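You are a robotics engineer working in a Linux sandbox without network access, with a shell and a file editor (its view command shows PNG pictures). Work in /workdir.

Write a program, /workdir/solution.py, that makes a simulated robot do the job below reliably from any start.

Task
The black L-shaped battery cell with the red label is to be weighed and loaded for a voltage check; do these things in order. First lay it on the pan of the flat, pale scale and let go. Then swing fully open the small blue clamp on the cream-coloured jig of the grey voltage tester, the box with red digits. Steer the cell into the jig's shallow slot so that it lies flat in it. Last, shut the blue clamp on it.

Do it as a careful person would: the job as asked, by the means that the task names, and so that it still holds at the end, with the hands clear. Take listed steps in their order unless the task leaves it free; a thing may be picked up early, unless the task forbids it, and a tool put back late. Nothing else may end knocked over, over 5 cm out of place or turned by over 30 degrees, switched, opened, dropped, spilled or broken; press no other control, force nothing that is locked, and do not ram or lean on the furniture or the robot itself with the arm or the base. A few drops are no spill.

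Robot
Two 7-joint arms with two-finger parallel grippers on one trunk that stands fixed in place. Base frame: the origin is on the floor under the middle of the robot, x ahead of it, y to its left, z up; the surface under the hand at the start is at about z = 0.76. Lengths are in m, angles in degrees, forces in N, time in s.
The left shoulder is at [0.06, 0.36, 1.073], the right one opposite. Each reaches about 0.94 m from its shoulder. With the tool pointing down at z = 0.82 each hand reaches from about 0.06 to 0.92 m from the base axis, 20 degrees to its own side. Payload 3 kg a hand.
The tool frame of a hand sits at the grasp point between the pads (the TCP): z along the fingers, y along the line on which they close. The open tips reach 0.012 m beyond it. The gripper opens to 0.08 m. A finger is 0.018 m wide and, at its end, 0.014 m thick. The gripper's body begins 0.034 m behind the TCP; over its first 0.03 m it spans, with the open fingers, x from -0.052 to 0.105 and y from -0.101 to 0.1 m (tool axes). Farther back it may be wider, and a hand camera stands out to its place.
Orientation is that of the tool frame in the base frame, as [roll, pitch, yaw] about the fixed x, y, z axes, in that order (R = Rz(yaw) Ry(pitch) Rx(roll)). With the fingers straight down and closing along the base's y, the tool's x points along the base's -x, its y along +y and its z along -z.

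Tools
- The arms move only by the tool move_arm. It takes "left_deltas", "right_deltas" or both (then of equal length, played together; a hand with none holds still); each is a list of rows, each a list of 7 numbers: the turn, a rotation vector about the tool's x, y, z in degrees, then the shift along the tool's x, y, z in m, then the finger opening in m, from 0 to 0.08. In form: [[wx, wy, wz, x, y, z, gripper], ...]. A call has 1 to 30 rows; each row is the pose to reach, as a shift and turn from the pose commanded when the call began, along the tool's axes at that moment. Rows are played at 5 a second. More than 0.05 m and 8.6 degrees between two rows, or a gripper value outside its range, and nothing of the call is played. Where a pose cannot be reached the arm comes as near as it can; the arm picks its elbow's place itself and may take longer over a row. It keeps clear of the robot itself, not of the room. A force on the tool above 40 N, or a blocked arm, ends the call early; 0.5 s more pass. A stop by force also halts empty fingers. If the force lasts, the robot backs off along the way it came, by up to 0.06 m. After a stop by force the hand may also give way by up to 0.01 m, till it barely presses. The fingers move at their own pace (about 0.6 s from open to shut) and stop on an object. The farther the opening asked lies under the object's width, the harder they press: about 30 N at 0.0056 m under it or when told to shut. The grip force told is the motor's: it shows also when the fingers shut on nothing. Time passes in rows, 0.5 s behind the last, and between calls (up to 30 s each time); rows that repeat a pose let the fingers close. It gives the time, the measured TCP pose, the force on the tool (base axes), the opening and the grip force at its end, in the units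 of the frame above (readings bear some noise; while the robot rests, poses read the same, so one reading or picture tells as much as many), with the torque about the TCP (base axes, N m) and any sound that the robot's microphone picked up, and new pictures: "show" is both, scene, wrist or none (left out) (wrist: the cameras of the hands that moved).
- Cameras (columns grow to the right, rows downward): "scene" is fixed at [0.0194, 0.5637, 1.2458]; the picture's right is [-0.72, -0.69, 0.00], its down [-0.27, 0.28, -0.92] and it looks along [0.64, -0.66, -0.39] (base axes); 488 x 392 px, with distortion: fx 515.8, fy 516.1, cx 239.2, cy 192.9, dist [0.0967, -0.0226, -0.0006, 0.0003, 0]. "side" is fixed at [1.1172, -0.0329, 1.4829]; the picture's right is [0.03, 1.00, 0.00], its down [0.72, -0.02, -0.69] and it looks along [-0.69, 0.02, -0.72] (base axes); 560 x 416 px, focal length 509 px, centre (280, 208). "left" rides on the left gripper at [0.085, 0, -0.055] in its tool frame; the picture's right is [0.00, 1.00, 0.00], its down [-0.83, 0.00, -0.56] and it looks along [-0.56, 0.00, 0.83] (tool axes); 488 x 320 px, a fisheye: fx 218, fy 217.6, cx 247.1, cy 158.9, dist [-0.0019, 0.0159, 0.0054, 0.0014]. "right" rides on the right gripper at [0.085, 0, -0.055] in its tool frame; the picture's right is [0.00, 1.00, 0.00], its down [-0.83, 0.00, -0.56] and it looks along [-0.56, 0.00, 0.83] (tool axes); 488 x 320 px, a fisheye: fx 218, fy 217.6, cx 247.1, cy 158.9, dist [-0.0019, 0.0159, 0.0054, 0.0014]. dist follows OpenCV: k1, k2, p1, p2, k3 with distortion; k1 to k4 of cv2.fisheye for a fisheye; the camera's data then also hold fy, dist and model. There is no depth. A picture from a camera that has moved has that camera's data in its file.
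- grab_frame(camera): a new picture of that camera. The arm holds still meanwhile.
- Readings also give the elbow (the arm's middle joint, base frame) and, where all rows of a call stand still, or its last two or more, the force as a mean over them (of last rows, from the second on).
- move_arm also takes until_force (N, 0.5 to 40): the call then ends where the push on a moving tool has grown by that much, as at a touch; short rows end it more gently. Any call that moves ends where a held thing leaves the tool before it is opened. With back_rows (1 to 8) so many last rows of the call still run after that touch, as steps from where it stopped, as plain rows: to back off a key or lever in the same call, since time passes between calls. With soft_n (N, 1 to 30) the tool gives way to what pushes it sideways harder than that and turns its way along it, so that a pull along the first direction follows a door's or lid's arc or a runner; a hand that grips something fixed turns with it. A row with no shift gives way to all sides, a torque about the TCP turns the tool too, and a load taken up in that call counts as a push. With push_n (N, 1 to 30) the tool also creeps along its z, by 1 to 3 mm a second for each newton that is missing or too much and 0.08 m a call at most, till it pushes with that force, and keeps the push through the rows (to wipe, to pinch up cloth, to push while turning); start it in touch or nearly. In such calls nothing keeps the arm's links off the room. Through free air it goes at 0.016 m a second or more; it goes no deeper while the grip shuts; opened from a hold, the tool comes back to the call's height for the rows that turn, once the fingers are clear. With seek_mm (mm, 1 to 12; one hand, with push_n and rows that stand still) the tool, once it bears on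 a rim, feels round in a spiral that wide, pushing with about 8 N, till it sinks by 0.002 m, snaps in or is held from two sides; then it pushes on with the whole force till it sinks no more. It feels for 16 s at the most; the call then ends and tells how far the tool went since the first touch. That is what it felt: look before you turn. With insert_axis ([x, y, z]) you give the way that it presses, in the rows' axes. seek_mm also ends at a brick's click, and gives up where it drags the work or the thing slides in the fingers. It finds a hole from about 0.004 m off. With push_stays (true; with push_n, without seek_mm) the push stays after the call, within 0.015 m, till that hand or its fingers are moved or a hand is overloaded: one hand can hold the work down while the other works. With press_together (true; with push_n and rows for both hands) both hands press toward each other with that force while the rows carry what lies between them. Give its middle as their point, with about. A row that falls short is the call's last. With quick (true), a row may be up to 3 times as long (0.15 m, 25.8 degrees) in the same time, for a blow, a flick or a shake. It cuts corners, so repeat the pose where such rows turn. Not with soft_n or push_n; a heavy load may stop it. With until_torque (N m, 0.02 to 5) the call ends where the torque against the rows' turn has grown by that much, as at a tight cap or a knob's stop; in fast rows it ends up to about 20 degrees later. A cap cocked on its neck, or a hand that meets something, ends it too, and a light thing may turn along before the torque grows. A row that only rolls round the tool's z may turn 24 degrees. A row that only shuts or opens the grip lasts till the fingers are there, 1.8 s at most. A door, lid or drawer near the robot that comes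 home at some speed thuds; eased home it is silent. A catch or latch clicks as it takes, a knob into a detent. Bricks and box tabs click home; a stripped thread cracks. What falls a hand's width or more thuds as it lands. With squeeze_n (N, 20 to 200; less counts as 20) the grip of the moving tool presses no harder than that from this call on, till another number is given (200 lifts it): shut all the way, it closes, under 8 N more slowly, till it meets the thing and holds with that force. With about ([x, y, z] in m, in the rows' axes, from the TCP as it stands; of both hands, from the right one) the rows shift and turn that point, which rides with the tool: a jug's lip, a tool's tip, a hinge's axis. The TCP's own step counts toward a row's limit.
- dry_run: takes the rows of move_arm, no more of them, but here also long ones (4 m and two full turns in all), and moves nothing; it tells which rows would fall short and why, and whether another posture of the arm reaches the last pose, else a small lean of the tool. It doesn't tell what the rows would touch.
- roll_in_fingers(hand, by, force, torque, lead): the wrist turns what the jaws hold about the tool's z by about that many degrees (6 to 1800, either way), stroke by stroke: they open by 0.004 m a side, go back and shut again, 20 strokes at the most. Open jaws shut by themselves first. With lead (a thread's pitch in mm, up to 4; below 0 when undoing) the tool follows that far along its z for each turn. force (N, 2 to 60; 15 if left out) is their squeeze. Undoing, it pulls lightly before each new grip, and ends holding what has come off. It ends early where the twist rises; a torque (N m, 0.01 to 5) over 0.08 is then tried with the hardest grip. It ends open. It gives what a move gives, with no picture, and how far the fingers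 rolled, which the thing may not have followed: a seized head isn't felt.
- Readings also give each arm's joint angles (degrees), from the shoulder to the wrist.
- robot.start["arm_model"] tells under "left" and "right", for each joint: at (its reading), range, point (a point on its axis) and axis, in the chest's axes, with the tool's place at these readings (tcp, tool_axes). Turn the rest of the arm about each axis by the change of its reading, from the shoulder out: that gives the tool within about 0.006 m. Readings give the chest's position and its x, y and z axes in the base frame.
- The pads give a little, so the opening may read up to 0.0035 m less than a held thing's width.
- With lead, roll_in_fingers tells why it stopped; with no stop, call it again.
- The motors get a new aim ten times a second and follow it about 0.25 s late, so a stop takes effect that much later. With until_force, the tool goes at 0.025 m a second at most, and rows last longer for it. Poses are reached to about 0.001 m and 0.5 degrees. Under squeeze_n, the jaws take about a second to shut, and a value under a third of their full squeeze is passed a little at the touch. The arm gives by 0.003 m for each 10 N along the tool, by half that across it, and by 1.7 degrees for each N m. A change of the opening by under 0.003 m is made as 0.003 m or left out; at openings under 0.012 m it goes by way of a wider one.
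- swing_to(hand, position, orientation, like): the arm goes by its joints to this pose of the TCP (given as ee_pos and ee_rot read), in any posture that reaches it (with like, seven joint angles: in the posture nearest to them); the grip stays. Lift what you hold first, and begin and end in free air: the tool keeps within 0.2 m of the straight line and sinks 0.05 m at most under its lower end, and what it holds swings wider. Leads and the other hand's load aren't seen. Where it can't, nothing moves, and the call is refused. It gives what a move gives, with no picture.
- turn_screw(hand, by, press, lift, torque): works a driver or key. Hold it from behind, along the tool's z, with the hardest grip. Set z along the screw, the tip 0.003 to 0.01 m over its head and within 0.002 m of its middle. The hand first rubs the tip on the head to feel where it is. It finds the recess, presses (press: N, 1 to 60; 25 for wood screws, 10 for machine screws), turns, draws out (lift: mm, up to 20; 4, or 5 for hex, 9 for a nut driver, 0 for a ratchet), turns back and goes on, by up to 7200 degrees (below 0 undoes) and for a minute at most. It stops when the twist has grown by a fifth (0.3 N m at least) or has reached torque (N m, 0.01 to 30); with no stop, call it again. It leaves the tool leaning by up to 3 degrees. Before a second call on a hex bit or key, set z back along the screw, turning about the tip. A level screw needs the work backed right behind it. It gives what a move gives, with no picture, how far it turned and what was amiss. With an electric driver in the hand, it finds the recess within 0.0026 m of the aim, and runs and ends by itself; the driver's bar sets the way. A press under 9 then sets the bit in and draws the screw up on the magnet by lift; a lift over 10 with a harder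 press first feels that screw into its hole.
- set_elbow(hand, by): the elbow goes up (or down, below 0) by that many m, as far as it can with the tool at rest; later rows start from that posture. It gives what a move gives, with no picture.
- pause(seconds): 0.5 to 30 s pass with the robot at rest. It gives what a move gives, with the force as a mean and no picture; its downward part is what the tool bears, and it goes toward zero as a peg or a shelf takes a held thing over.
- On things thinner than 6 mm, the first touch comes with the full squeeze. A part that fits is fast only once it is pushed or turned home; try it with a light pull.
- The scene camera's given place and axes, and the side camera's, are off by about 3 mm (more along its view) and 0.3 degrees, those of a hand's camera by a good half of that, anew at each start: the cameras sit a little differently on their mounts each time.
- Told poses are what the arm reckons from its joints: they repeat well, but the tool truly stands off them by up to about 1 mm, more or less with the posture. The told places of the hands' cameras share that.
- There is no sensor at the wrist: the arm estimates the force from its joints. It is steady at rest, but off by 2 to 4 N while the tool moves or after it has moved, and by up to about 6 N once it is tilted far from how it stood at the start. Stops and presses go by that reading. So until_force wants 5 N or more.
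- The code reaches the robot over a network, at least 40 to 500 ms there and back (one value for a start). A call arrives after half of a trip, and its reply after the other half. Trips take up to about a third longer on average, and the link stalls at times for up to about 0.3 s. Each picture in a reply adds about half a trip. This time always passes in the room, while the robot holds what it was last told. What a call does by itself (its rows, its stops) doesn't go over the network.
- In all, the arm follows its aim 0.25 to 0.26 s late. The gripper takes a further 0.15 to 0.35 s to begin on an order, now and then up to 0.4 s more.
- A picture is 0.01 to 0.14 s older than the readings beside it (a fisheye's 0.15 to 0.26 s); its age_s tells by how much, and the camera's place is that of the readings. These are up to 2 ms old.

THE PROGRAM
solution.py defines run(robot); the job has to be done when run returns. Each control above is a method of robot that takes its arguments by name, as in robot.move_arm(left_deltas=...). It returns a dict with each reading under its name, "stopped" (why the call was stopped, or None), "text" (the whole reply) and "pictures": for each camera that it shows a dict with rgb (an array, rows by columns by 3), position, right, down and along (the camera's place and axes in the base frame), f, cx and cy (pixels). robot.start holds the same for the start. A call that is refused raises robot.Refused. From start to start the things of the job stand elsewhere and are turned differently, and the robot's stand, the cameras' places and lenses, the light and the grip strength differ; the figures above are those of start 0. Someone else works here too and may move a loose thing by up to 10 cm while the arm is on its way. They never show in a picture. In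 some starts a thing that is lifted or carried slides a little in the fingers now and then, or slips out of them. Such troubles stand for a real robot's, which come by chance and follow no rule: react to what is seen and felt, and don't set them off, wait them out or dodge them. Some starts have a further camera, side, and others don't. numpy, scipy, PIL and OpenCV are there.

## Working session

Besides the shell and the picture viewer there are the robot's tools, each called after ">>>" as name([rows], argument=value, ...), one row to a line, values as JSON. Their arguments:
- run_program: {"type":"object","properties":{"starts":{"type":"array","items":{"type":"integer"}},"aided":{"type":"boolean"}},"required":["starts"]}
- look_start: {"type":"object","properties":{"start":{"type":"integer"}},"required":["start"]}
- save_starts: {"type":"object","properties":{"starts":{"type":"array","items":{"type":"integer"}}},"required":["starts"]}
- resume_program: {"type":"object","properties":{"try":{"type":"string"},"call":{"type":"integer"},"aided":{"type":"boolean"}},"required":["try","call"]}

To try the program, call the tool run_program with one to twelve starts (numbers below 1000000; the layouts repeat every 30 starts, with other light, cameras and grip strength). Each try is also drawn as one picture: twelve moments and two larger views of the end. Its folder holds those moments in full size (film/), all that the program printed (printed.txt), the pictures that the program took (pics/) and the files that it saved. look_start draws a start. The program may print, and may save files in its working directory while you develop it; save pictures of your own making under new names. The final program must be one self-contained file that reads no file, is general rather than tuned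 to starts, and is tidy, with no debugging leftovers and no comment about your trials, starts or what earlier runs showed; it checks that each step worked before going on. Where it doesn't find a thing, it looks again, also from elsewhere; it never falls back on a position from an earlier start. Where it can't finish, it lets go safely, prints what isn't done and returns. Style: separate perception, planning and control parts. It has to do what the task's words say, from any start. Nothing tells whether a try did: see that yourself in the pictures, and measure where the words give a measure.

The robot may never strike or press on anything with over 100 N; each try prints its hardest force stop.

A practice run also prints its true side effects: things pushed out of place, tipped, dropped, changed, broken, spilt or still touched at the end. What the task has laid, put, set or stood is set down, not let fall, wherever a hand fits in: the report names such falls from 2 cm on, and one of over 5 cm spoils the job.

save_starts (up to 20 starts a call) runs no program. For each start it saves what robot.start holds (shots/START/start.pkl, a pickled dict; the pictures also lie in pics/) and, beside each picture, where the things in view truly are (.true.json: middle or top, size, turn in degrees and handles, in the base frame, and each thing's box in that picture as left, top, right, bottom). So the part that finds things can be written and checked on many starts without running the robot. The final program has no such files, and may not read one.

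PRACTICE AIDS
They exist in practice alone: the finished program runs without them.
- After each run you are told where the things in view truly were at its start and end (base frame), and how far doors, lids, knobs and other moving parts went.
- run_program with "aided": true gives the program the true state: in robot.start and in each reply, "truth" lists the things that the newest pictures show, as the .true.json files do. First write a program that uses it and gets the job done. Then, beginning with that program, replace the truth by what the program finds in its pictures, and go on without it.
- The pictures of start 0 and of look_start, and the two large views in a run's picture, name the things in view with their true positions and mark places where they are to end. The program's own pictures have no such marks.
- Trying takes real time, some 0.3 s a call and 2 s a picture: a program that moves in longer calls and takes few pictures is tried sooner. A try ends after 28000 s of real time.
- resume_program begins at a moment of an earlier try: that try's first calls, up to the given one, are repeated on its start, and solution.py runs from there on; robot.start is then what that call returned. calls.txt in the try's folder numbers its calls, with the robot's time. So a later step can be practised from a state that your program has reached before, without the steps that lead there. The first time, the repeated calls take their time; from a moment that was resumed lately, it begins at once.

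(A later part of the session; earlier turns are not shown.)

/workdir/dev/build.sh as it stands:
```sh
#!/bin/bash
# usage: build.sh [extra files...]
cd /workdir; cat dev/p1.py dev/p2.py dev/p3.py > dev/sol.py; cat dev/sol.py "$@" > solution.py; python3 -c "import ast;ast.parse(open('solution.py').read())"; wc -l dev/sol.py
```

```bash
cd /workdir; cat dev/p3.py; echo ------; cat dev/dbg.py
```

```text
# ========================================================================================
# Control
# ========================================================================================

TRIES, CLAMP_TRIES = 20, 6
TRAVEL_Z = BENCH_Z + 0.24
SWING_Z = TRAVEL_Z + 0.06
CARRY_Z = BENCH_Z + (JIG_HEIGHT + FENCE_HEIGHT + 10) * MM
WIDE = 0.08

# Viewpoints (x, y, z, pitch) of the left hand, mirrored for the right, round by round.
VIEWPOINTS = [[(0.45, 0.20, 1.08, 20), (0.48, 0.20, 1.08, -3)],
              [(0.40, 0.35, 1.08, 20), (0.58, 0.32, 1.05, 0), (0.58, 0.14, 1.05, 0)]]
PARK = (0.36, 0.62, 1.10, 0)

# Viewpoints of the right hand, in jig axes.
JIG_VIEWPOINTS = [Frame.mm(-10, -20, 100), Frame.mm(0, -31, 130)]


class Failure(Exception):
    """A step that could not be done."""


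class Arm:
    """One arm with its hand and camera. Moves are reckoned from the measured pose."""

    ROWS = 24

    def __init__(self, robot, side):
        self.robot, self.side = robot, side
        self.read(robot.start)
        self.grip = min(self.opening, WIDE)
        self.wrist = Wrist(robot.start["arm_model"][side], robot.start["chest position"], self.pose)
        self.mount_errors = []

    def read(self, reply):
        self.pose = Frame(reply[f"{self.side}_ee_pos"],
                          turn("xyz", reply[f"{self.side}_ee_rot"]) @ TOOL_TO_HAND)
        self.opening = reply[f"{self.side}_opening"]
        self.squeeze = reply[f"{self.side}_grasp_force"]
        self.joints = reply[f"{self.side}_joint angles"]
        self.pictures = reply.get("pictures")

    def send(self, rows, **options):
        """Play rows of turn and shift. True unless something stopped them."""
        rows = [[*map(float, row), self.grip] for row in rows]
        reply = self.robot.move_arm(**{f"{self.side}_deltas": rows}, **options)
        self.read(reply)
        return not reply["stopped"]

    def follow(self, poses, **options):
        for first in range(0, len(poses), self.ROWS):
            steps = [self.pose.inv() @ pose for pose in poses[first:first + self.ROWS]]
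            rows = [np.r_[TOOL_TO_HAND @ Rotation.from_matrix(step.R).as_rotvec(degrees=True),
                          TOOL_TO_HAND @ step.p] for step in steps]
            if not self.send(rows, **options):
                return False
        return True

    def move(self, goal, step=0.04):
        """Go straight to a pose. True if the hand got there."""
        for _ in range(3):
            if not self.follow(self.wrist.path(self.pose, goal, step) + [goal]):
                return False
            if self.pose.near(goal, 1.5, 1):
                return True
        return self.pose.near(goal, 5, 3)

    def swing(self, goal):
        """Go to a pose by the joints, bringing the elbow in line. True if the hand got there."""
        angles = Rotation.from_matrix(goal.R @ TOOL_TO_HAND).as_euler("xyz", degrees=True)
        like = [float(angle) for angle in self.wrist.plain_posture(goal, self.joints)]
        with contextlib.suppress(self.robot.Refused):
            self.read(self.robot.swing_to(hand=self.side, position=goal.p.tolist(),
                                          orientation=angles.tolist(), like=like))
        return self.pose.near(goal, 5, 3)

    def rise(self, z=TRAVEL_Z):
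        """Lift the empty hand straight up; by the joints if its posture bars that way."""
        goal = self.pose.at_z(z)
        return self.pose.p[2] > z - 5 * MM or self.move(goal) or self.swing(goal)

    def settle_elbow(self):
        """Undo the sideways drift that the elbow gathers on the hand's round trips."""
        if abs(self.joints[2]) > 20 and self.rise(SWING_Z):
            self.swing(self.pose)

    def travel(self, goal):
        """Take the empty hand to a pose, by way of a height that clears the bench's things."""
        if not self.pose.at_z(goal.p[2]).near(goal, 25, 12):
            if not (self.rise() and self.move(goal.at_z(max(goal.p[2], TRAVEL_Z)))):
                return False
            self.settle_elbow()
        return self.pose.near(goal, 1, 1) or self.move(goal)

    def go_to_viewpoint(self, x, y, z, pitch):
        self.grip = WIDE
        return self.travel(Frame((x, y if self.side == "left" else -y, z), turn("y", pitch)))

    def park(self):
        return self.go_to_viewpoint(*PARK)

    def feel_toward(self, goal):
        """Creep toward a pose, slowest at the end. True if the hand touched something.

        The force estimate can jump in free air, so a touch well short of it has to come twice.
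        """
        for _ in range(2):
            back = self.pose.p - goal.p
            close = Frame(goal.p + back * 10 * MM / max(np.linalg.norm(back), 10 * MM), goal.R)
            path = self.wrist.path(self.pose, close, 2.5 * MM) + self.wrist.path(close, goal, MM)
            if self.follow(path, until_force=6):
                return False
            if np.linalg.norm(self.pose.p - goal.p) < 8 * MM:
                break
        return True

    def set_fingers(self, opening, **options):
        """Open or shut the fingers on the spot; again if a jolt halts them."""
        self.grip = opening
        return any(self.send([np.zeros(6)] * 5, **options) for _ in range(3))

    def look(self):
        """A new view. Each one with wide-open fingers also refines the camera's place."""
        self.send([np.zeros(6)], show="wrist")
        shot = (self.pictures[self.side], self.pose, self.opening)
        error = measure_mount(View(*shot)) if self.opening > 0.07 else None
        if error is not None:
            self.mount_errors.append(error)
        return View(*shot, np.median(self.mount_errors or [(0, 0, 0)], 0))

    def look_from(self, viewpoints):
        views = []
        for viewpoint in viewpoints:
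            self.go_to_viewpoint(*viewpoint)
            views.append(self.look())
        return views


class Job:
    """The steps of the job, and what is known of the things."""

    def __init__(self, robot):
        self.left, self.right = Arm(robot, "left"), Arm(robot, "right")
        self.cell = self.scale = self.jig = self.bench = None
        self.carrier = self.left            # the arm that moves the cell
        self.held = None                    # the cell's pose in its hand
        self.failures = Counter()           # by side and grip

    # --- Looking ---

    def survey(self):
        """Find the cell, the scale and the jig from above, and map the room round them."""
        views = []
        for viewpoints in VIEWPOINTS:
            self.left.park()
            views += self.right.look_from(viewpoints)
            self.right.park()
            views += self.left.look_from(viewpoints)
            scale, jig = find(SCALE, views, SCALE_HEIGHT), find(JIG, views, JIG_HEIGHT)
            cell = scale and jig and find_cell(views, scale, jig)
            if cell:
                self.cell, self.scale, self.jig = cell, scale, jig
                self.bench = BenchMap(views, cell, scale, jig, self.left.wrist)
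                return
        raise Failure("found no " + ("scale" if not scale else "jig" if not jig else "cell"))

    def find_cell_again(self):
        """Look for the cell from above the hand's place, then all over the bench."""
        self.carrier.grip = WIDE
        self.carrier.move(self.carrier.pose.levelled().at_z(TRAVEL_Z))
        self.cell = find_cell([self.carrier.look()], self.scale, self.jig,
                              centre=self.carrier.pose.p, radius=0.25)
        if not self.cell:
            self.survey()

    def look_at_held_cell(self):
        """Measure the cell in the fingers. Gives the view, or None if the cell is gone.

        In any grip but the slot's the fingers may hide it; their own readings must do then.
        """
        view = self.carrier.look()
        if not self.holding():
            return None
        cell = track_held_cell(view, self.held)
        if cell:
            self.held = view.hand.inv() @ cell
        elif grip_suits_slot(self.held):
            return None
        view.blinds.append((view.hand @ self.held, CELL_BOXES))
        return view

    def holding(self):
        return self.held is not None and self.carrier.opening > 0.02 and self.carrier.squeeze > 5

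    # --- Moving the cell ---

    def move_cell(self, place, step=0.04):
        return self.carrier.move(hand_for(place, self.held), step) and self.holding()

    def approach(self, grip):
        """Bring the open fingers just over the cell. False if it isn't where it was thought."""
        self.carrier.grip = CELL_OPENING
        for height in (80, 26):
            expected, self.cell = self.cell, None
            if self.carrier.travel(hand_at(expected, grip, height)):
                self.cell = track_lying_cell(self.carrier.look(), expected)
            if not (self.cell and self.cell.near(expected, 14, 9)):
                return False
        return self.carrier.move(hand_at(self.cell, grip, 24))

    def pick(self):
        """One try at lifting the cell. True if it is in the fingers afterwards."""
        if not self.cell:
            self.find_cell_again()
        wrists = {arm.side: arm.wrist for arm in (self.left, self.right)}
        side, grip = choose_grasp(self.cell, self.bench, self.scale, self.jig, wrists,
                                  self.failures)
        self.carrier, idle = (self.left, self.right) if side == "left" else (self.right, self.left)
        idle.park()
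        if not self.approach(grip):
            self.failures[side, grip] += 0.4
            return False
        self.carrier.feel_toward(hand_at(self.cell, grip, -5))
        if self.carrier.pose.p[2] < hand_at(self.cell, grip, 6).p[2]:
            self.carrier.move(self.carrier.pose @ Frame.mm(0, 0, 0.3))
            self.carrier.set_fingers(0.0, squeeze_n=25)
            self.held = self.carrier.pose.inv() @ self.cell
        if not self.holding():
            self.failures[side, grip] += 1
            return self.give_back()
        if self.move_cell(self.cell.levelled().at_z(CARRY_Z), 0.015) and self.look_at_held_cell():
            return True
        self.failures[side, grip] += 0.4
        return self.give_back()

    def give_back(self):
        """Set down whatever is in the fingers and rise; the cell must then be found anew."""
        if self.held is not None:
            self.carrier.set_fingers(0.0)
        if self.holding():
            self.carrier.feel_toward(self.carrier.pose.at_z(BENCH_Z + (FINGERTIP - 5) * MM))
        self.release()
        self.cell = None
        return False

    def release(self):
        """Open the fingers and rise to where the cell shows as a whole."""
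        self.carrier.set_fingers(CELL_OPENING)
        self.held = None
        self.carrier.move(self.carrier.pose.raised(0.07), 0.025)

    def carry(self, goal):
        """Take the held cell to above a place. Gives the view from there, or None if it's lost."""
        for place in carry_route(self.carrier.pose @ self.held, goal, self.bench, CARRY_Z):
            there = self.carrier.pose.near(hand_for(place, self.held), 4, 3)
            if not (there or self.move_cell(place)):
                return None
        return self.look_at_held_cell()

    def lower(self, place):
        """Lower the held cell to a place. Gives the mm it stopped above it, or None if lost."""
        hand = hand_for(place, self.held)
        tips_down = min(hand.p[2], place.p[2] + FINGERTIP * MM)
        if self.carrier.feel_toward(hand.at_z(tips_down - 6 * MM)) and self.holding():
            return (self.carrier.pose.p[2] - hand.p[2]) / MM
        return None

    def put_aside(self):
        """Lay the held cell on open mat, turned to suit the slot's grip. False if it's lost."""
        spot = self.bench.open_spot(self.carrier.pose.p)
        place = regrip_pose(spot, self.held, self.carrier.wrist, self.left.wrist)
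        if not self.carry(place) or self.lower(place) is None:
            return self.give_back()
        self.release()
        self.cell = place
        self.failures.clear()
        return True

    def start_over(self):
        """Lay the cell aside and survey the bench anew, or let go if the cell is lost."""
        if not self.holding():
            self.give_back()
        elif self.put_aside():
            self.survey()
        return False

    def fetch(self):
        """Get the cell into the left hand, in the grip that suits the slot."""
        for _ in range(TRIES):
            if self.held is None and not self.pick():
                continue
            if self.carrier is self.left and grip_suits_slot(self.held):
                self.failures.clear()
                return
            self.put_aside()
        raise Failure("could not get hold of the cell")

    # --- Weighing ---

    def try_weighing(self):
        self.fetch()
        view = self.carry(self.scale @ ON_PAN)
        scale = view and track(SCALE, view, self.scale)
        if not scale:
            return self.start_over()
        self.scale = scale.levelled()
        place = self.scale @ ON_PAN
        if not (self.left.pose @ self.held).at_z(place.p[2]).near(place, 8, 5):
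            return False
        if self.lower(place) is None:
            return self.give_back()
        self.release()
        view = self.left.look()
        self.cell, scale = track_lying_cell(view, place), track(SCALE, view, self.scale)
        return bool(self.cell and scale) and lies_on_pan(self.cell, scale)

    def weigh(self):
        if not any(self.try_weighing() for _ in range(TRIES)):
            raise Failure("the cell did not come to lie on the pan")
        self.left.rise()

    # --- The clamp ---

    def inspect_jig(self):
        """Look at the jig with the right hand. Gives the view and the clamp's angle."""
        for surveyed in (False, True):
            if surveyed:
                self.survey()
            for offset in JIG_VIEWPOINTS:
                self.right.grip = WIDE
                self.right.travel(self.jig @ offset)
                view = self.right.look()
                jig = track(JIG, view, self.jig)
                if jig:
                    self.jig = jig.levelled()
                    angle = measure_clamp(view, jig)
                    if angle is not None:
                        return view, angle
        raise Failure("could not make out the clamp")

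    def swing_clamp(self, start, end):
        """Take the knob between the fingers and lead it along its arc."""
        start = np.clip(start, 0, CLAMP_OPEN)
        knob = knob_hand(self.jig, start)
        self.right.grip = KNOB_OPENING
        if self.right.move(knob.raised(0.045)) and self.right.move(knob.raised(0.022)):
            if not self.right.feel_toward(knob):
                self.right.set_fingers(0.0, squeeze_n=20)
                if 0.012 < self.right.opening < 0.024:
                    beyond = end + math.copysign(CLAMP_OVERSHOOT, end - start)
                    self.right.follow([knob_hand(self.jig, angle)
                                       for angle in np.linspace(start, beyond, 13)[1:]])
                self.right.set_fingers(KNOB_OPENING)
        self.right.move(self.right.pose.at_z(self.jig.p[2] + 0.11), 0.025)

    def open_clamp(self):
        for _ in range(CLAMP_TRIES):
            _, angle = self.inspect_jig()
            if angle >= CLAMP_OPEN - CLAMP_TOLERANCE:
                self.right.park()
                return
            self.swing_clamp(angle, CLAMP_OPEN)
        raise Failure("the clamp did not open fully")

    def shut_clamp(self):
        """Shut the clamp. If the cell has left the slot meanwhile, load it anew."""
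        for _ in range(CLAMP_TRIES):
            view, angle = self.inspect_jig()
            self.cell = track(SEATED_CELL, view, self.jig @ IN_SLOT)
            if not (self.cell and self.cell.near(self.jig @ IN_SLOT, 5, 4)):
                self.survey()
                _, angle = self.inspect_jig()
            if not self.cell.near(self.jig @ IN_SLOT, 5, 4):
                self.open_clamp()
                self.load()
            elif angle > CLAMP_TOLERANCE:
                self.swing_clamp(angle, 0)
            else:
                return
        raise Failure("the clamp did not shut on the cell")

    # --- Loading ---

    def line_up(self):
        """Steer the held cell over the slot, both seen in one picture. True once it is there."""
        for looks_left in range(7, -1, -1):
            view = self.look_at_held_cell()
            jig = view and track(JIG, view, self.jig)
            if not (jig and grip_suits_slot(self.held)):
                return False
            self.jig = jig.levelled()
            hover = (self.jig @ IN_SLOT).raised((FENCE_HEIGHT + 3) * MM)
            cell = view.hand @ self.held
            slack = 0.5 if looks_left > 2 else 0.9
            from_above = cell.levelled().at_z(hover.p[2])
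            if cell.near(hover, 1.5, 1.5) and from_above.near(hover, slack, slack):
                return True
            if not self.move_cell(hover, 0.01):
                return False
        return False

    def lower_into_slot(self):
        """Line the held cell up and lower it. True once it has gone down between the fences."""
        for _ in range(3):
            if not (self.carry(self.jig @ IN_SLOT) and self.line_up()):
                return False
            height = self.lower(self.jig @ IN_SLOT)
            if height is not None and height < FENCE_HEIGHT / 2:
                return True
        return False

    def try_loading(self):
        self.fetch()
        if not self.lower_into_slot():
            return self.start_over()
        self.release()
        view = self.left.look()
        self.cell = track(SEATED_CELL, view, self.jig @ IN_SLOT)
        jig = confirm(JIG, view, self.jig)
        return bool(self.cell and jig) and lies_in_slot(self.cell, jig)

    def load(self):
        if not any(self.try_loading() for _ in range(TRIES)):
            raise Failure("the cell did not come to lie flat in the slot")
        self.left.park()

    # --- Ending ---

    def withdraw(self):
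        """Let go of everything and take both hands clear."""
        if self.holding():
            self.put_aside()
        if self.right.grip == 0.0:
            self.right.set_fingers(KNOB_OPENING)
        for arm in (self.right, self.left):
            arm.rise()
            arm.park()


def run(robot):
    job = Job(robot)
    steps = [("find the cell, the scale and the jig", job.survey),
             ("lay the cell on the scale", job.weigh),
             ("open the clamp", job.open_clamp),
             ("lay the cell in the slot", job.load),
             ("shut the clamp on the cell", job.shut_clamp)]
    try:
        while steps:
            steps[0][1]()
            print("Done:", steps.pop(0)[0])
    except (Failure, robot.Refused) as trouble:
        print(f"Stopped: {trouble}. Not done:", "; ".join(name for name, _ in steps))
    job.withdraw()
------


# ---- development wrapper ----
import pickle as _pk, time as _time
np.set_printoptions(precision=1, suppress=True, linewidth=220)
_LOG = open('log.txt', 'w'); _VIEWS = []; _T = {}
def _log(*a): print(*a, file=_LOG, flush=True)
def _f(p):
    if not isinstance(p, Frame): return p
    return f"[{p.p[0]*1e3:.1f} {p.p[1]*1e3:.1f} {p.p[2]*1e3:.1f} y{p.yaw:.1f} t{p.tilt:.1f}]"
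class _Rec:
    def __init__(s, r): s.r = r; s.start = r.start; s.Refused = r.Refused; s.n = 0
    def note(s, r):
        for t in r.get('truth', []): _T[t['name']] = t
    def move_arm(s, **k):
        r = s.r.move_arm(**k); s.n += 1; s.note(r); sd = 'left' if 'left_deltas' in k else 'right'; rows = k[sd+'_deltas']
        if k.get('show'): return s.seen(r, sd)
        extra = [l[-70:] for l in r['text'].split('\n') if not l.startswith(('t:', 'left_', 'right_', 'chest', 'left joints', 'right joints', 'stopped in', 'stops so'))]
        _log(f"   #{s.n} t{r['t']:.1f} {sd[0]} n{len(rows)} g{rows[0][6]}", {a: b for a, b in k.items() if 'deltas' not in a} or '', np.array(r[sd+'_ee_pos'])*1e3, np.array(r[sd+'_ee_rot']), 'F', np.array(r[sd+'_wrist_force']), 'op', r[sd+'_opening'], r[sd+'_grasp_force'], 'q', np.array(r[sd+'_joint angles']).round().astype(int), (r['stopped'] or '').replace('the force on the tool','F').replace('stopped in ','')[:44], extra or '')
        return r
    def swing_to(s, **k):
        r = s.r.swing_to(**k); s.n += 1; sd = k['hand']
        _log(f"   #{s.n} t{r['t']:.1f} {sd[0]} SWING", np.array(k['like']).round(), np.array(r[sd+'_ee_pos'])*1e3, 'q', np.array(r[sd+'_joint angles']).round().astype(int), r['stopped'] or '')
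        return r
    def seen(s, r, camera):
        p = r['pictures'][camera]
        H = Frame(r[camera+'_ee_pos'], turn('xyz', r[camera+'_ee_rot']) @ TOOL_TO_HAND)
        _VIEWS.append((s.n, camera, p, H.p, H.R, r[camera+'_opening'], dict(_T)))
        _log(f"   #{s.n} look {camera} v{len(_VIEWS)-1}", _f(H), *[f"TRUE {t['centre']} y{t['yaw']} t{t['tilt']}" for t in r.get('truth', []) if t['name'] == 'red-flagged battery cell'])
        return r
_NAMES = {id(CELL): 'cell', id(SCALE): 'scale', id(JIG): 'jig', id(LOOSE_CELL): 'loose', id(SEATED_CELL): 'seated'}
def _wrap(owner, name, pre=False):
    fn = owner[name] if isinstance(owner, dict) else getattr(owner, name)
    def g(*a, **k):
        if pre: _log('>', name)
        t = _time.process_time(); r = fn(*a, **k)
        _log('<', name, *[_NAMES.get(id(x)) or ('held' if isinstance(x, Thing) else _f(x)) for x in a if isinstance(x, (Frame, Thing, float, int))], '->', _f(r) if not isinstance(r, (View, tuple, np.ndarray)) else (r*1e3 if isinstance(r, np.ndarray) else 'view'), f'({_time.process_time()-t:.1f}s)')
        return r
    if isinstance(owner, dict): owner[name] = g
    else: setattr(owner, name, g)
for _n in ('find', 'find_cell', 'track', 'confirm', 'track_lying_cell', 'measure_clamp', 'measure_mount', 'track_held_cell', 'lies_on_pan', 'lies_in_slot'): _wrap(globals(), _n)
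for _n in ('survey', 'pick', 'give_back', 'put_aside', 'try_weighing', 'try_loading', 'line_up', 'swing_clamp', 'find_cell_again', 'withdraw'): _wrap(Job, _n, True)
_wrap(Job, 'lower')
_cg = choose_grasp
def choose_grasp(*a):
    r = _cg(*a); _log('< choose_grip', _f(a[0]), '->', ('R' if r[0] == 'right' else '') + str(GRIPS.index(r[1]))); return r
_run = run
def run(robot):
    try: _run(_Rec(robot))
    finally: _pk.dump(_VIEWS, open('views.pkl', 'wb'))
```

```bash
cd /workdir; grep -nE '^[<>]' runs/026_start85/log.txt | grep -v measure_mount | cut -c1-170 | head -120
```

```text
1:> survey
20:< find scale 18 -> [698.2 222.7 778.2 y-0.1 t0.0] (1.5s)
21:< find jig 17.6 -> [647.9 -132.3 779.1 y-0.1 t0.0] (2.3s)
22:< find cell 18 -> [507.7 261.2 777.8 y-125.2 t0.0] (4.1s)
23:< find cell 0 -> [513.2 264.6 760.0 y-126.7 t0.0] (4.1s)
24:< find_cell [698.2 222.7 778.2 y-0.1 t0.0] [647.9 -132.3 779.1 y-0.1 t0.0] -> [513.2 264.6 760.0 y-126.7 t0.0] (8.2s)
25:< survey -> None (12.6s)
26:> try_weighing
27:> pick
28:< choose_grip [513.2 264.6 760.0 y-126.7 t0.0] -> 2
32:< track_lying_cell [513.2 264.6 760.0 y-126.7 t0.0] -> [513.7 266.0 759.8 y-126.1 t0.0] (1.6s)
35:< track_lying_cell [513.7 266.0 759.8 y-126.1 t0.0] -> [514.0 266.1 760.2 y-125.7 t0.0] (0.5s)
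42:< track held [514.0 266.2 792.1 y-125.5 t1.0] -> [514.0 266.2 792.1 y-125.5 t1.1] (0.1s)
43:< track_held_cell [-18.5 29.7 -12.5 y-90.1 t0.1] -> [514.0 266.2 792.1 y-125.5 t1.1] (0.6s)
44:< pick -> True (2.7s)
45:> put_aside
49:< track held [510.3 231.1 791.5 y-106.7 t1.4] -> [510.3 231.1 791.5 y-106.7 t1.5] (0.4s)
50:< track_held_cell [-18.5 29.7 -12.1 y-89.9 t1.0] -> [510.3 231.1 791.5 y-106.7 t1.5] (0.8s)
52:< lower [510.0 230.0 760.0 y-106.3 t0.0] -> -0.1505016996660169 (0.0s)
55:< put_aside -> True (0.8s)
56:> pick
57:< choose_grip [510.0 230.0 760.0 y-106.3 t0.0] -> 0
62:< track_lying_cell [510.0 230.0 760.0 y-106.3 t0.0] -> [509.2 230.7 760.1 y-105.5 t0.0] (0.4s)
65:< track_lying_cell [509.2 230.7 760.1 y-105.5 t0.0] -> [509.3 230.5 760.0 y-105.5 t0.0] (0.5s)
72:< track held [508.5 230.7 791.3 y-105.9 t0.5] -> [508.5 230.7 791.3 y-106.0 t0.5] (0.1s)
73:< track_held_cell [9.0 12.6 -12.8 y-0.0 t0.2] -> [508.5 230.7 791.3 y-106.0 t0.5] (0.5s)
74:< pick -> True (1.5s)
77:> give_back
81:< give_back -> False (0.0s)
82:< try_weighing -> False (5.0s)
83:> try_weighing
84:> pick
85:> find_cell_again
89:< find cell 18 -> None (0.3s)
90:< find cell 0 -> None (0.3s)
91:< find_cell [698.2 222.7 778.2 y-0.1 t0.0] [647.9 -132.3 779.1 y-0.1 t0.0] -> None (0.6s)
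92:> survey
116:< find scale 18 -> [699.1 222.8 777.9 y-0.2 t0.0] (1.5s)
117:< find jig 17.6 -> [647.7 -132.0 779.0 y-0.1 t0.0] (2.3s)
118:< find cell 18 -> [572.3 222.3 777.8 y-93.5 t0.0] (4.0s)
119:< find cell 0 -> None (3.9s)
120:< find_cell [699.1 222.8 777.9 y-0.2 t0.0] [647.7 -132.0 779.0 y-0.1 t0.0] -> None (7.9s)
150:< find scale 18 -> [698.3 223.8 778.0 y-0.3 t0.0] (3.7s)
151:< find jig 17.6 -> [647.7 -132.0 779.0 y-0.1 t0.0] (5.4s)
152:< find cell 18 -> [572.3 222.3 777.8 y-93.5 t0.0] (9.5s)
153:< find cell 0 -> [578.5 226.2 759.9 y-94.0 t0.0] (9.5s)
154:< find_cell [698.3 223.8 778.0 y-0.3 t0.0] [647.7 -132.0 779.0 y-0.1 t0.0] -> [578.5 226.2 759.9 y-94.0 t0.0] (19.1s)
155:< survey -> None (41.3s)
156:< find_cell_again -> None (42.0s)
157:< choose_grip [578.5 226.2 759.9 y-94.0 t0.0] -> 0
161:< track_lying_cell [578.5 226.2 759.9 y-94.0 t0.0] -> [574.8 227.6 774.5 y-95.5 t24.0] (1.5s)
162:< pick -> False (43.5s)
163:> pick
164:< choose_grip [574.8 227.6 774.5 y-95.5 t24.0] -> 2
169:< track_lying_cell [574.8 227.6 774.5 y-95.5 t24.0] -> [575.9 224.1 771.9 y-96.2 t21.9] (1.0s)
172:< track_lying_cell [575.9 224.1 771.9 y-96.2 t21.9] -> [575.9 224.2 772.1 y-96.4 t21.8] (1.1s)
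178:> give_back
182:< give_back -> False (0.0s)
183:< pick -> False (2.1s)
184:> pick
185:> find_cell_again
189:< find cell 18 -> [577.3 223.9 777.8 y-96.3 t0.0] (0.3s)
190:< find cell 0 -> [580.8 223.9 760.2 y-97.1 t0.0] (0.3s)
191:< find_cell [698.3 223.8 778.0 y-0.3 t0.0] [647.7 -132.0 779.0 y-0.1 t0.0] -> [580.8 223.9 760.2 y-97.1 t0.0] (0.6s)
192:< find_cell_again -> None (0.7s)
193:< choose_grip [580.8 223.9 760.2 y-97.1 t0.0] -> 0
197:< track_lying_cell [580.8 223.9 760.2 y-97.1 t0.0] -> [578.3 226.9 775.7 y-95.3 t26.4] (1.5s)
198:< pick -> False (2.1s)
199:> pick
200:< choose_grip [578.3 226.9 775.7 y-95.3 t26.4] -> 3
205:< track_lying_cell [578.3 226.9 775.7 y-95.3 t26.4] -> [580.9 225.0 773.3 y-97.4 t23.7] (1.5s)
208:< track_lying_cell [580.9 225.0 773.3 y-97.4 t23.7] -> [580.7 225.0 772.6 y-97.0 t23.8] (1.4s)
215:< track held [578.9 226.6 804.3 y-97.9 t23.8] -> [578.8 226.6 804.2 y-98.0 t23.8] (0.1s)
216:< track_held_cell [15.9 -29.9 -18.0 y89.6 t23.7] -> [578.8 226.6 804.2 y-98.0 t23.8] (0.4s)
217:< pick -> True (3.3s)
218:> put_aside
220:> give_back
225:< give_back -> False (0.0s)
226:< put_aside -> False (0.0s)
227:> pick
228:> find_cell_again
232:< find cell 18 -> [548.1 274.0 777.8 y-84.3 t0.0] (0.3s)
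233:< find cell 0 -> [541.6 278.3 760.1 y-84.5 t0.0] (0.3s)
234:< find_cell [698.3 223.8 778.0 y-0.3 t0.0] [647.7 -132.0 779.0 y-0.1 t0.0] -> [541.6 278.3 760.1 y-84.5 t0.0] (0.6s)
235:< find_cell_again -> None (0.7s)
236:< choose_grip [541.6 278.3 760.1 y-84.5 t0.0] -> 0
240:< track_lying_cell [541.6 278.3 760.1 y-84.5 t0.0] -> [539.1 278.7 759.9 y-84.4 t0.0] (0.4s)
243:< track_lying_cell [539.1 278.7 759.9 y-84.4 t0.0] -> [539.3 278.2 760.2 y-84.5 t0.0] (0.4s)
250:< track held [539.0 278.5 791.3 y-84.8 t0.0] -> [539.0 278.5 791.3 y-84.8 t0.0] (0.1s)
251:< track_held_cell [9.1 12.3 -12.5 y0.1 t0.3] -> [539.0 278.5 791.3 y-84.8 t0.0] (0.5s)
252:< pick -> True (2.1s)
257:< track held [716.1 225.1 791.0 y-90.0 t0.2] -> [716.1 225.1 791.0 y-90.0 t0.2] (0.1s)
258:< track_held_cell [9.5 12.2 -12.4 y-0.2 t0.3] -> [716.1 225.1 791.0 y-90.0 t0.2] (0.5s)
259:< track scale [698.3 223.8 778.0 y-0.3 t0.0] -> [699.6 226.5 777.7 y-0.6 t0.1] (0.3s)
261:< lower [717.6 226.3 777.7 y-90.6 t0.0] -> 0.6517681442392842 (0.0s)
265:< track_lying_cell [717.6 226.3 777.7 y-90.6 t0.0] -> [717.2 225.0 778.2 y-91.2 t0.0] (0.4s)
266:< track scale [699.6 226.5 777.7 y-0.6 t0.0] -> [699.8 225.6 777.8 y-0.0 t0.1] (0.1s)
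267:< lies_on_pan [717.2 225.0 778.2 y-91.2 t0.0] [699.8 225.6 777.8 y-0.0 t0.1] -> True (0.0s)
268:< try_weighing -> True (54.6s)
276:< track jig [647.7 -132.0 779.0 y-0.1 t0.0] -> [649.1 -131.3 777.5 y-0.1 t0.1] (0.2s)
277:< measure_clamp [649.1 -131.3 777.5 y-0.1 t0.1] -> 1.0 (0.0s)
278:> swing_clamp
287:< swing_clamp 1.0 62 -> None (0.0s)
293:< track jig [649.1 -131.3 777.5 y-0.1 t0.0] -> [648.9 -131.4 777.9 y-0.1 t0.2] (0.2s)
294:< measure_clamp [648.9 -131.4 777.9 y-0.1 t0.2] -> 62.0 (0.0s)
299:> try_loading
300:> pick
301:< choose_grip [717.2 225.0 778.2 y-91.2 t0.0] -> 0
304:< track_lying_cell [717.2 225.0 778.2 y-91.2 t0.0] -> [716.9 225.2 778.2 y-91.1 t0.0] (0.4s)
307:< track_lying_cell [716.9 225.2 778.2 y-91.1 t0.0] -> [717.2 225.3 778.7 y-91.0 t0.0] (0.4s)
314:< track held [717.2 224.6 791.0 y-91.0 t0.3] -> [717.2 224.6 791.0 y-91.0 t0.3] (0.1s)
315:< track_held_cell [9.3 11.7 -12.2 y-0.2 t0.5] -> [717.2 224.6 791.0 y-91.0 t0.3] (0.6s)
316:< pick -> True (1.4s)
318:> give_back
322:< give_back -> False (0.0s)
323:< try_loading -> False (1.4s)
324:> try_loading
325:> pick
326:> find_cell_again
330:< find cell 18 -> [662.7 224.5 778.0 y-85.7 t0.0] (0.3s)
```

```bash
cd /workdir; dev/build.sh; wc -l solution.py; awk 'length>100' solution.py; grep -nE 'open\(|pickle|truth|log\.txt|_log' solution.py; tail -22 solution.py; cp solution.py dev/final_candidate_1.py; md5sum solution.py
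```

```text
1193 dev/sol.py
1193 solution.py
            self.put_aside()
        if self.right.grip == 0.0:
            self.right.set_fingers(KNOB_OPENING)
        for arm in (self.right, self.left):
            arm.rise()
            arm.park()


def run(robot):
    job = Job(robot)
    steps = [("find the cell, the scale and the jig", job.survey),
             ("lay the cell on the scale", job.weigh),
             ("open the clamp", job.open_clamp),
             ("lay the cell in the slot", job.load),
             ("shut the clamp on the cell", job.shut_clamp)]
    try:
        while steps:
            steps[0][1]()
            print("Done:", steps.pop(0)[0])
    except (Failure, robot.Refused) as trouble:
        print(f"Stopped: {trouble}. Not done:", "; ".join(name for name, _ in steps))
    job.withdraw()
90162dff3288751f727dcd9e89aa1d52  solution.py
```

>>> run_program(starts=[97,98,99,100,101,102,103,104,105,106,107,108])

```text
start 97: the program ran to its end; ended at 242 s after 105 calls; force stops 0; side effects: none; picture: runs/027_start97/film.png
truly, at the start (base frame, m): red-flagged battery cell middle [0.411, 0.039, 0.762], turned 57.0 degrees; small steel-top scale pan top [0.768, 0.275, 0.778], turned -90.0 degrees; blue tester clamp middle [0.748, -0.111, 0.796], turned to -0.0 degrees (shut 0.0, open 62.0); tester jig top [0.7, -0.08, 0.778], turned -90.0 degrees; gauge zero key middle [0.669, 0.1, 0.921], slid to -0.0 (shut 0.0, open 0.002); orange gauge lifter middle [0.688, 0.125, 0.828], slid to -0.0 (shut 0.0, open 0.02); small steel-top scale tare button middle [0.664, 0.22, 0.779], slid to -0.0 (shut 0.0, open 0.002); thickness gauge middle [0.725, 0.1, 0.855], turned -90.0 degrees; small steel-top scale middle [0.75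, 0.275, 0.769], turned -90.0 degrees; battery cell middle [0.475, -0.475, 0.862], turned -88.0 degrees; battery cell middle [0.574, -0.473, 0.862], turned -89.0 degrees; cell tabs middle [0.396, 0.085, 0.762], turned to -0.0 degrees (shut 0.0, open 20.0); battery cell middle [0.377, -0.477, 0.862], turned -88.0 degrees; cell tabs middle [0.513, -0.505, 0.863], turned to 17.4 degrees (shut 0.0, open 20.0); cell tabs middle [0.414, -0.507, 0.863], turned to 17.4 degrees (shut 0.0, open 20.0); cell tabs middle [0.612, -0.503, 0.863], turned to 17.4 degrees (shut 0.0, open 20.0)
truly, at the end (base frame, m): red-flagged battery cell middle [0.7, -0.08, 0.78], turned -90.0 degrees; small steel-top scale pan top [0.768, 0.275, 0.778], turned -90.0 degrees; blue tester clamp middle [0.748, -0.111, 0.796], turned to 0.8 degrees (shut 0.0, open 62.0); tester jig top [0.7, -0.08, 0.778], turned -90.0 degrees; battery cell middle [0.38, -0.601, 0.862], turned -89.0 degrees; cell tabs middle [0.418, -0.631, 0.863], turned to 12.7 degrees (shut 0.0, open 20.0); cell tabs middle [0.414, -0.507, 0.863], turned to 17.4 degrees (shut 0.0, open 20.0); battery cell middle [0.377, -0.477, 0.862], turned -88.0 degrees; cell tray middle [0.476, -0.537, 0.861], turned -89.0 degrees; cell tray middle [0.476, -0.537, 0.852], turned -89.0 degrees; battery cell middle [0.475, -0.475, 0.862], turned -88.0 degrees; cell tray middle [0.476, -0.537, 0.842], turned -89.0 degrees; cell tabs middle [0.513, -0.505, 0.863], turned to 17.4 degrees (shut 0.0, open 20.0); cell tray middle [0.476, -0.537, 0.833], turned -89.0 degrees; battery cell middle [0.477, -0.802, 0.877], turned -91.0 degrees; cell tray middle [0.476, -0.537, 0.823], turned -89.0 degrees
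truly, parts that move: blue tester clamp turns from 0 (shut) to 62 (open) degrees: -0 at the start, -0 to 62 on the way, 0.8 at the end; gauge zero key slides from 0 (shut) to 2 (open) mm: -0 at the start, -0 to -0 on the way, -0 at the end; orange gauge lifter slides from 0 (shut) to 20 (open) mm: -0 at the start, -0 to -0 on the way, -0 at the end; small steel-top scale tare button slides from 0 (shut) to 2 (open) mm: -0 at the start, -0 to -0 on the way, -0 at the end; cell tabs turns from 0 (shut) to 20 (open) degrees: -0 at the start, -0 to -0 on the way, -0 at the end; cell tabs turns from 0 (shut) to 20 (open) degrees: 17.4 at the start, 17.4 to 17.4 on the way, 17.4 at the end; cell tabs turns from 0 (shut) to 20 (open) degrees: 17.4 at the start, 17.4 to 17.4 on the way, 17.4 at the end; cell tabs turns from 0 (shut) to 20 (open) degrees: 17.4 at the start, 17.4 to 17.4 on the way, 17.4 at the end
Done: find the cell, the scale and the jig
Done: lay the cell on the scale
Done: open the clamp
Done: lay the cell in the slot
Done: shut the clamp on the cell

start 98: the program ran to its end; ended at 244 s after 117 calls; force stops 0; side effects: none; picture: runs/027_start98/film.png
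truly, at the start (base frame, m): red-flagged battery cell middle [0.416, -0.191, 0.762], turned -80.0 degrees; small steel-top scale pan top [0.718, 0.175, 0.778], turned -90.0 degrees; blue tester clamp middle [0.698, -0.211, 0.796], turned to -0.0 degrees (shut 0.0, open 62.0); tester jig top [0.65, -0.18, 0.778], turned -90.0 degrees; gauge zero key middle [0.619, 0.0, 0.921], slid to -0.0 (shut 0.0, open 0.002); orange gauge lifter middle [0.638, 0.025, 0.828], slid to -0.0 (shut 0.0, open 0.02); small steel-top scale tare button middle [0.614, 0.12, 0.779], slid to -0.0 (shut 0.0, open 0.002); thickness gauge middle [0.675, 0.0, 0.855], turned -90.0 degrees; battery cell middle [0.425, -0.575, 0.862], turned -88.0 degrees; battery cell middle [0.524, -0.573, 0.862], turned -89.0 degrees; cell tabs middle [0.463, -0.605, 0.863], turned to 17.4 degrees (shut 0.0, open 20.0); battery cell middle [0.327, -0.577, 0.862], turned -88.0 degrees; cell tabs middle [0.364, -0.607, 0.863], turned to 17.4 degrees (shut 0.0, open 20.0); cell tabs middle [0.562, -0.603, 0.863], turned to 17.4 degrees (shut 0.0, open 20.0); cell tray middle [0.426, -0.637, 0.861], turned -89.0 degrees; small steel-top scale middle [0.7, 0.175, 0.769], turned -90.0 degrees
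truly, at the end (base frame, m): red-flagged battery cell middle [0.65, -0.18, 0.78], turned -90.0 degrees; small steel-top scale pan top [0.718, 0.175, 0.778], turned -90.0 degrees; blue tester clamp middle [0.698, -0.211, 0.796], turned to 0.8 degrees (shut 0.0, open 62.0); tester jig top [0.65, -0.18, 0.778], turned -90.0 degrees; cell tabs middle [0.364, -0.607, 0.863], turned to 17.4 degrees (shut 0.0, open 20.0); battery cell middle [0.327, -0.577, 0.862], turned -88.0 degrees; battery cell middle [0.425, -0.575, 0.862], turned -88.0 degrees; cell tray middle [0.426, -0.637, 0.861], turned -89.0 degrees; battery cell middle [0.33, -0.701, 0.862], turned -89.0 degrees; cell tray middle [0.426, -0.637, 0.852], turned -89.0 degrees; cell tabs middle [0.463, -0.605, 0.863], turned to 17.4 degrees (shut 0.0, open 20.0); cell tabs middle [0.368, -0.731, 0.863], turned to 12.7 degrees (shut 0.0, open 20.0); cell tray middle [0.426, -0.637, 0.842], turned -89.0 degrees; cell tray middle [0.426, -0.637, 0.833], turned -89.0 degrees; cell tray middle [0.426, -0.637, 0.823], turned -89.0 degrees; battery cell middle [0.524, -0.573, 0.862], turned -89.0 degrees
truly, parts that move: blue tester clamp turns from 0 (shut) to 62 (open) degrees: -0 at the start, -0 to 62 on the way, 0.8 at the end; gauge zero key slides from 0 (shut) to 2 (open) mm: -0 at the start, -0 to -0 on the way, -0 at the end; orange gauge lifter slides from 0 (shut) to 20 (open) mm: -0 at the start, -0 to -0 on the way, -0 at the end; small steel-top scale tare button slides from 0 (shut) to 2 (open) mm: -0 at the start, -0 to -0 on the way, -0 at the end; cell tabs turns from 0 (shut) to 20 (open) degrees: 17.4 at the start, 17.4 to 17.4 on the way, 17.4 at the end; cell tabs turns from 0 (shut) to 20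 (open) degrees: 17.4 at the start, 17.4 to 17.4 on the way, 17.4 at the end; cell tabs turns from 0 (shut) to 20 (open) degrees: 17.4 at the start, 17.4 to 17.4 on the way, 17.4 at the end; cell tabs turns from 0 (shut) to 20 (open) degrees: -0 at the start, -0 to -0 on the way, -0 at the end
Done: find the cell, the scale and the jig
Done: lay the cell on the scale
Done: open the clamp
Done: lay the cell in the slot
Done: shut the clamp on the cell

start 99: the program ran to its end; ended at 220 s after 118 calls; force stops 0; side effects: none; picture: runs/027_start99/film.png
truly, at the start (base frame, m): red-flagged battery cell middle [0.516, -0.132, 0.762], turned -169.0 degrees; small steel-top scale pan top [0.718, 0.225, 0.778], turned -90.0 degrees; blue tester clamp middle [0.698, -0.161, 0.796], turned to -0.0 degrees (shut 0.0, open 62.0); tester jig top [0.65, -0.13, 0.778], turned -90.0 degrees; gauge zero key middle [0.62, 0.05, 0.921], slid to -0.0 (shut 0.0, open 0.002); orange gauge lifter middle [0.638, 0.075, 0.828], slid to -0.0 (shut 0.0, open 0.02); battery cell middle [0.524, -0.523, 0.862], turned -89.0 degrees; cell tabs middle [0.562, -0.553, 0.863], turned to 17.4 degrees (shut 0.0, open 20.0); small steel-top scale tare button middle [0.614, 0.17, 0.779], slid to -0.0 (shut 0.0, open 0.002); thickness gauge middle [0.675, 0.05, 0.855], turned -90.0 degrees; cell tabs middle [0.463, -0.555, 0.863], turned to 17.4 degrees (shut 0.0, open 20.0); battery cell middle [0.425, -0.525, 0.862], turned -88.0 degrees; small steel-top scale middle [0.7, 0.225, 0.769], turned -90.0 degrees; cell tray middle [0.426, -0.587, 0.861], turned -89.0 degrees; cell tray middle [0.426, -0.587, 0.852], turned -89.0 degrees; battery cell middle [0.666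, -0.515, 0.767], turned -88.0 degrees
truly, at the end (base frame, m): red-flagged battery cell middle [0.65, -0.131, 0.78], turned -90.0 degrees; small steel-top scale pan top [0.718, 0.225, 0.778], turned -90.0 degrees; blue tester clamp middle [0.698, -0.161, 0.796], turned to 0.8 degrees (shut 0.0, open 62.0); tester jig top [0.65, -0.13, 0.778], turned -90.0 degrees; battery cell middle [0.329, -0.651, 0.862], turned -89.0 degrees; cell tabs middle [0.364, -0.557, 0.863], turned to 17.4 degrees (shut 0.0, open 20.0); cell tabs middle [0.367, -0.681, 0.863], turned to 12.7 degrees (shut 0.0, open 20.0); cell tray middle [0.426, -0.587, 0.861], turned -89.0 degrees; battery cell middle [0.326, -0.528, 0.862], turned -89.0 degrees; cell tray middle [0.426, -0.587, 0.852], turned -89.0 degrees; battery cell middle [0.425, -0.525, 0.862], turned -88.0 degrees; cell tabs middle [0.463, -0.555, 0.863], turned to 17.4 degrees (shut 0.0, open 20.0); cell tray middle [0.426, -0.587, 0.842], turned -89.0 degrees; cell tray middle [0.426, -0.587, 0.833], turned -89.0 degrees; cell tray middle [0.426, -0.587, 0.823], turned -89.0 degrees; battery cell middle [0.527, -0.647, 0.862], turned -89.0 degrees
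truly, parts that move: blue tester clamp turns from 0 (shut) to 62 (open) degrees: -0 at the start, -0 to 62 on the way, 0.8 at the end; gauge zero key slides from 0 (shut) to 2 (open) mm: -0 at the start, -0 to -0 on the way, -0 at the end; orange gauge lifter slides from 0 (shut) to 20 (open) mm: -0 at the start, -0 to -0 on the way, -0 at the end; cell tabs turns from 0 (shut) to 20 (open) degrees: 17.4 at the start, 17.4 to 17.4 on the way, 17.4 at the end; small steel-top scale tare button slides from 0 (shut) to 2 (open) mm: -0 at the start, -0 to -0 on the way, -0 at the end; cell tabs turns from 0 (shut) to 20 (open) degrees: 17.4 at the start, 17.4 to 17.4 on the way, 17.4 at the end; cell tabs turns from 0 (shut) to 20 (open) degrees: -0 at the start, -0 to -0 on the way, -0 at the end; tester power switch turns from -22 (shut) to 22 (open) degrees: 22 at the start, 22 to 22 on the way, 22 at the end
Done: find the cell, the scale and the jig
Done: lay the cell on the scale
Done: open the clamp
Done: lay the cell in the slot
Done: shut the clamp on the cell

start 100: the program ran to its end; ended at 222 s after 119 calls; force stops 0; side effects: none; picture: runs/027_start100/film.png
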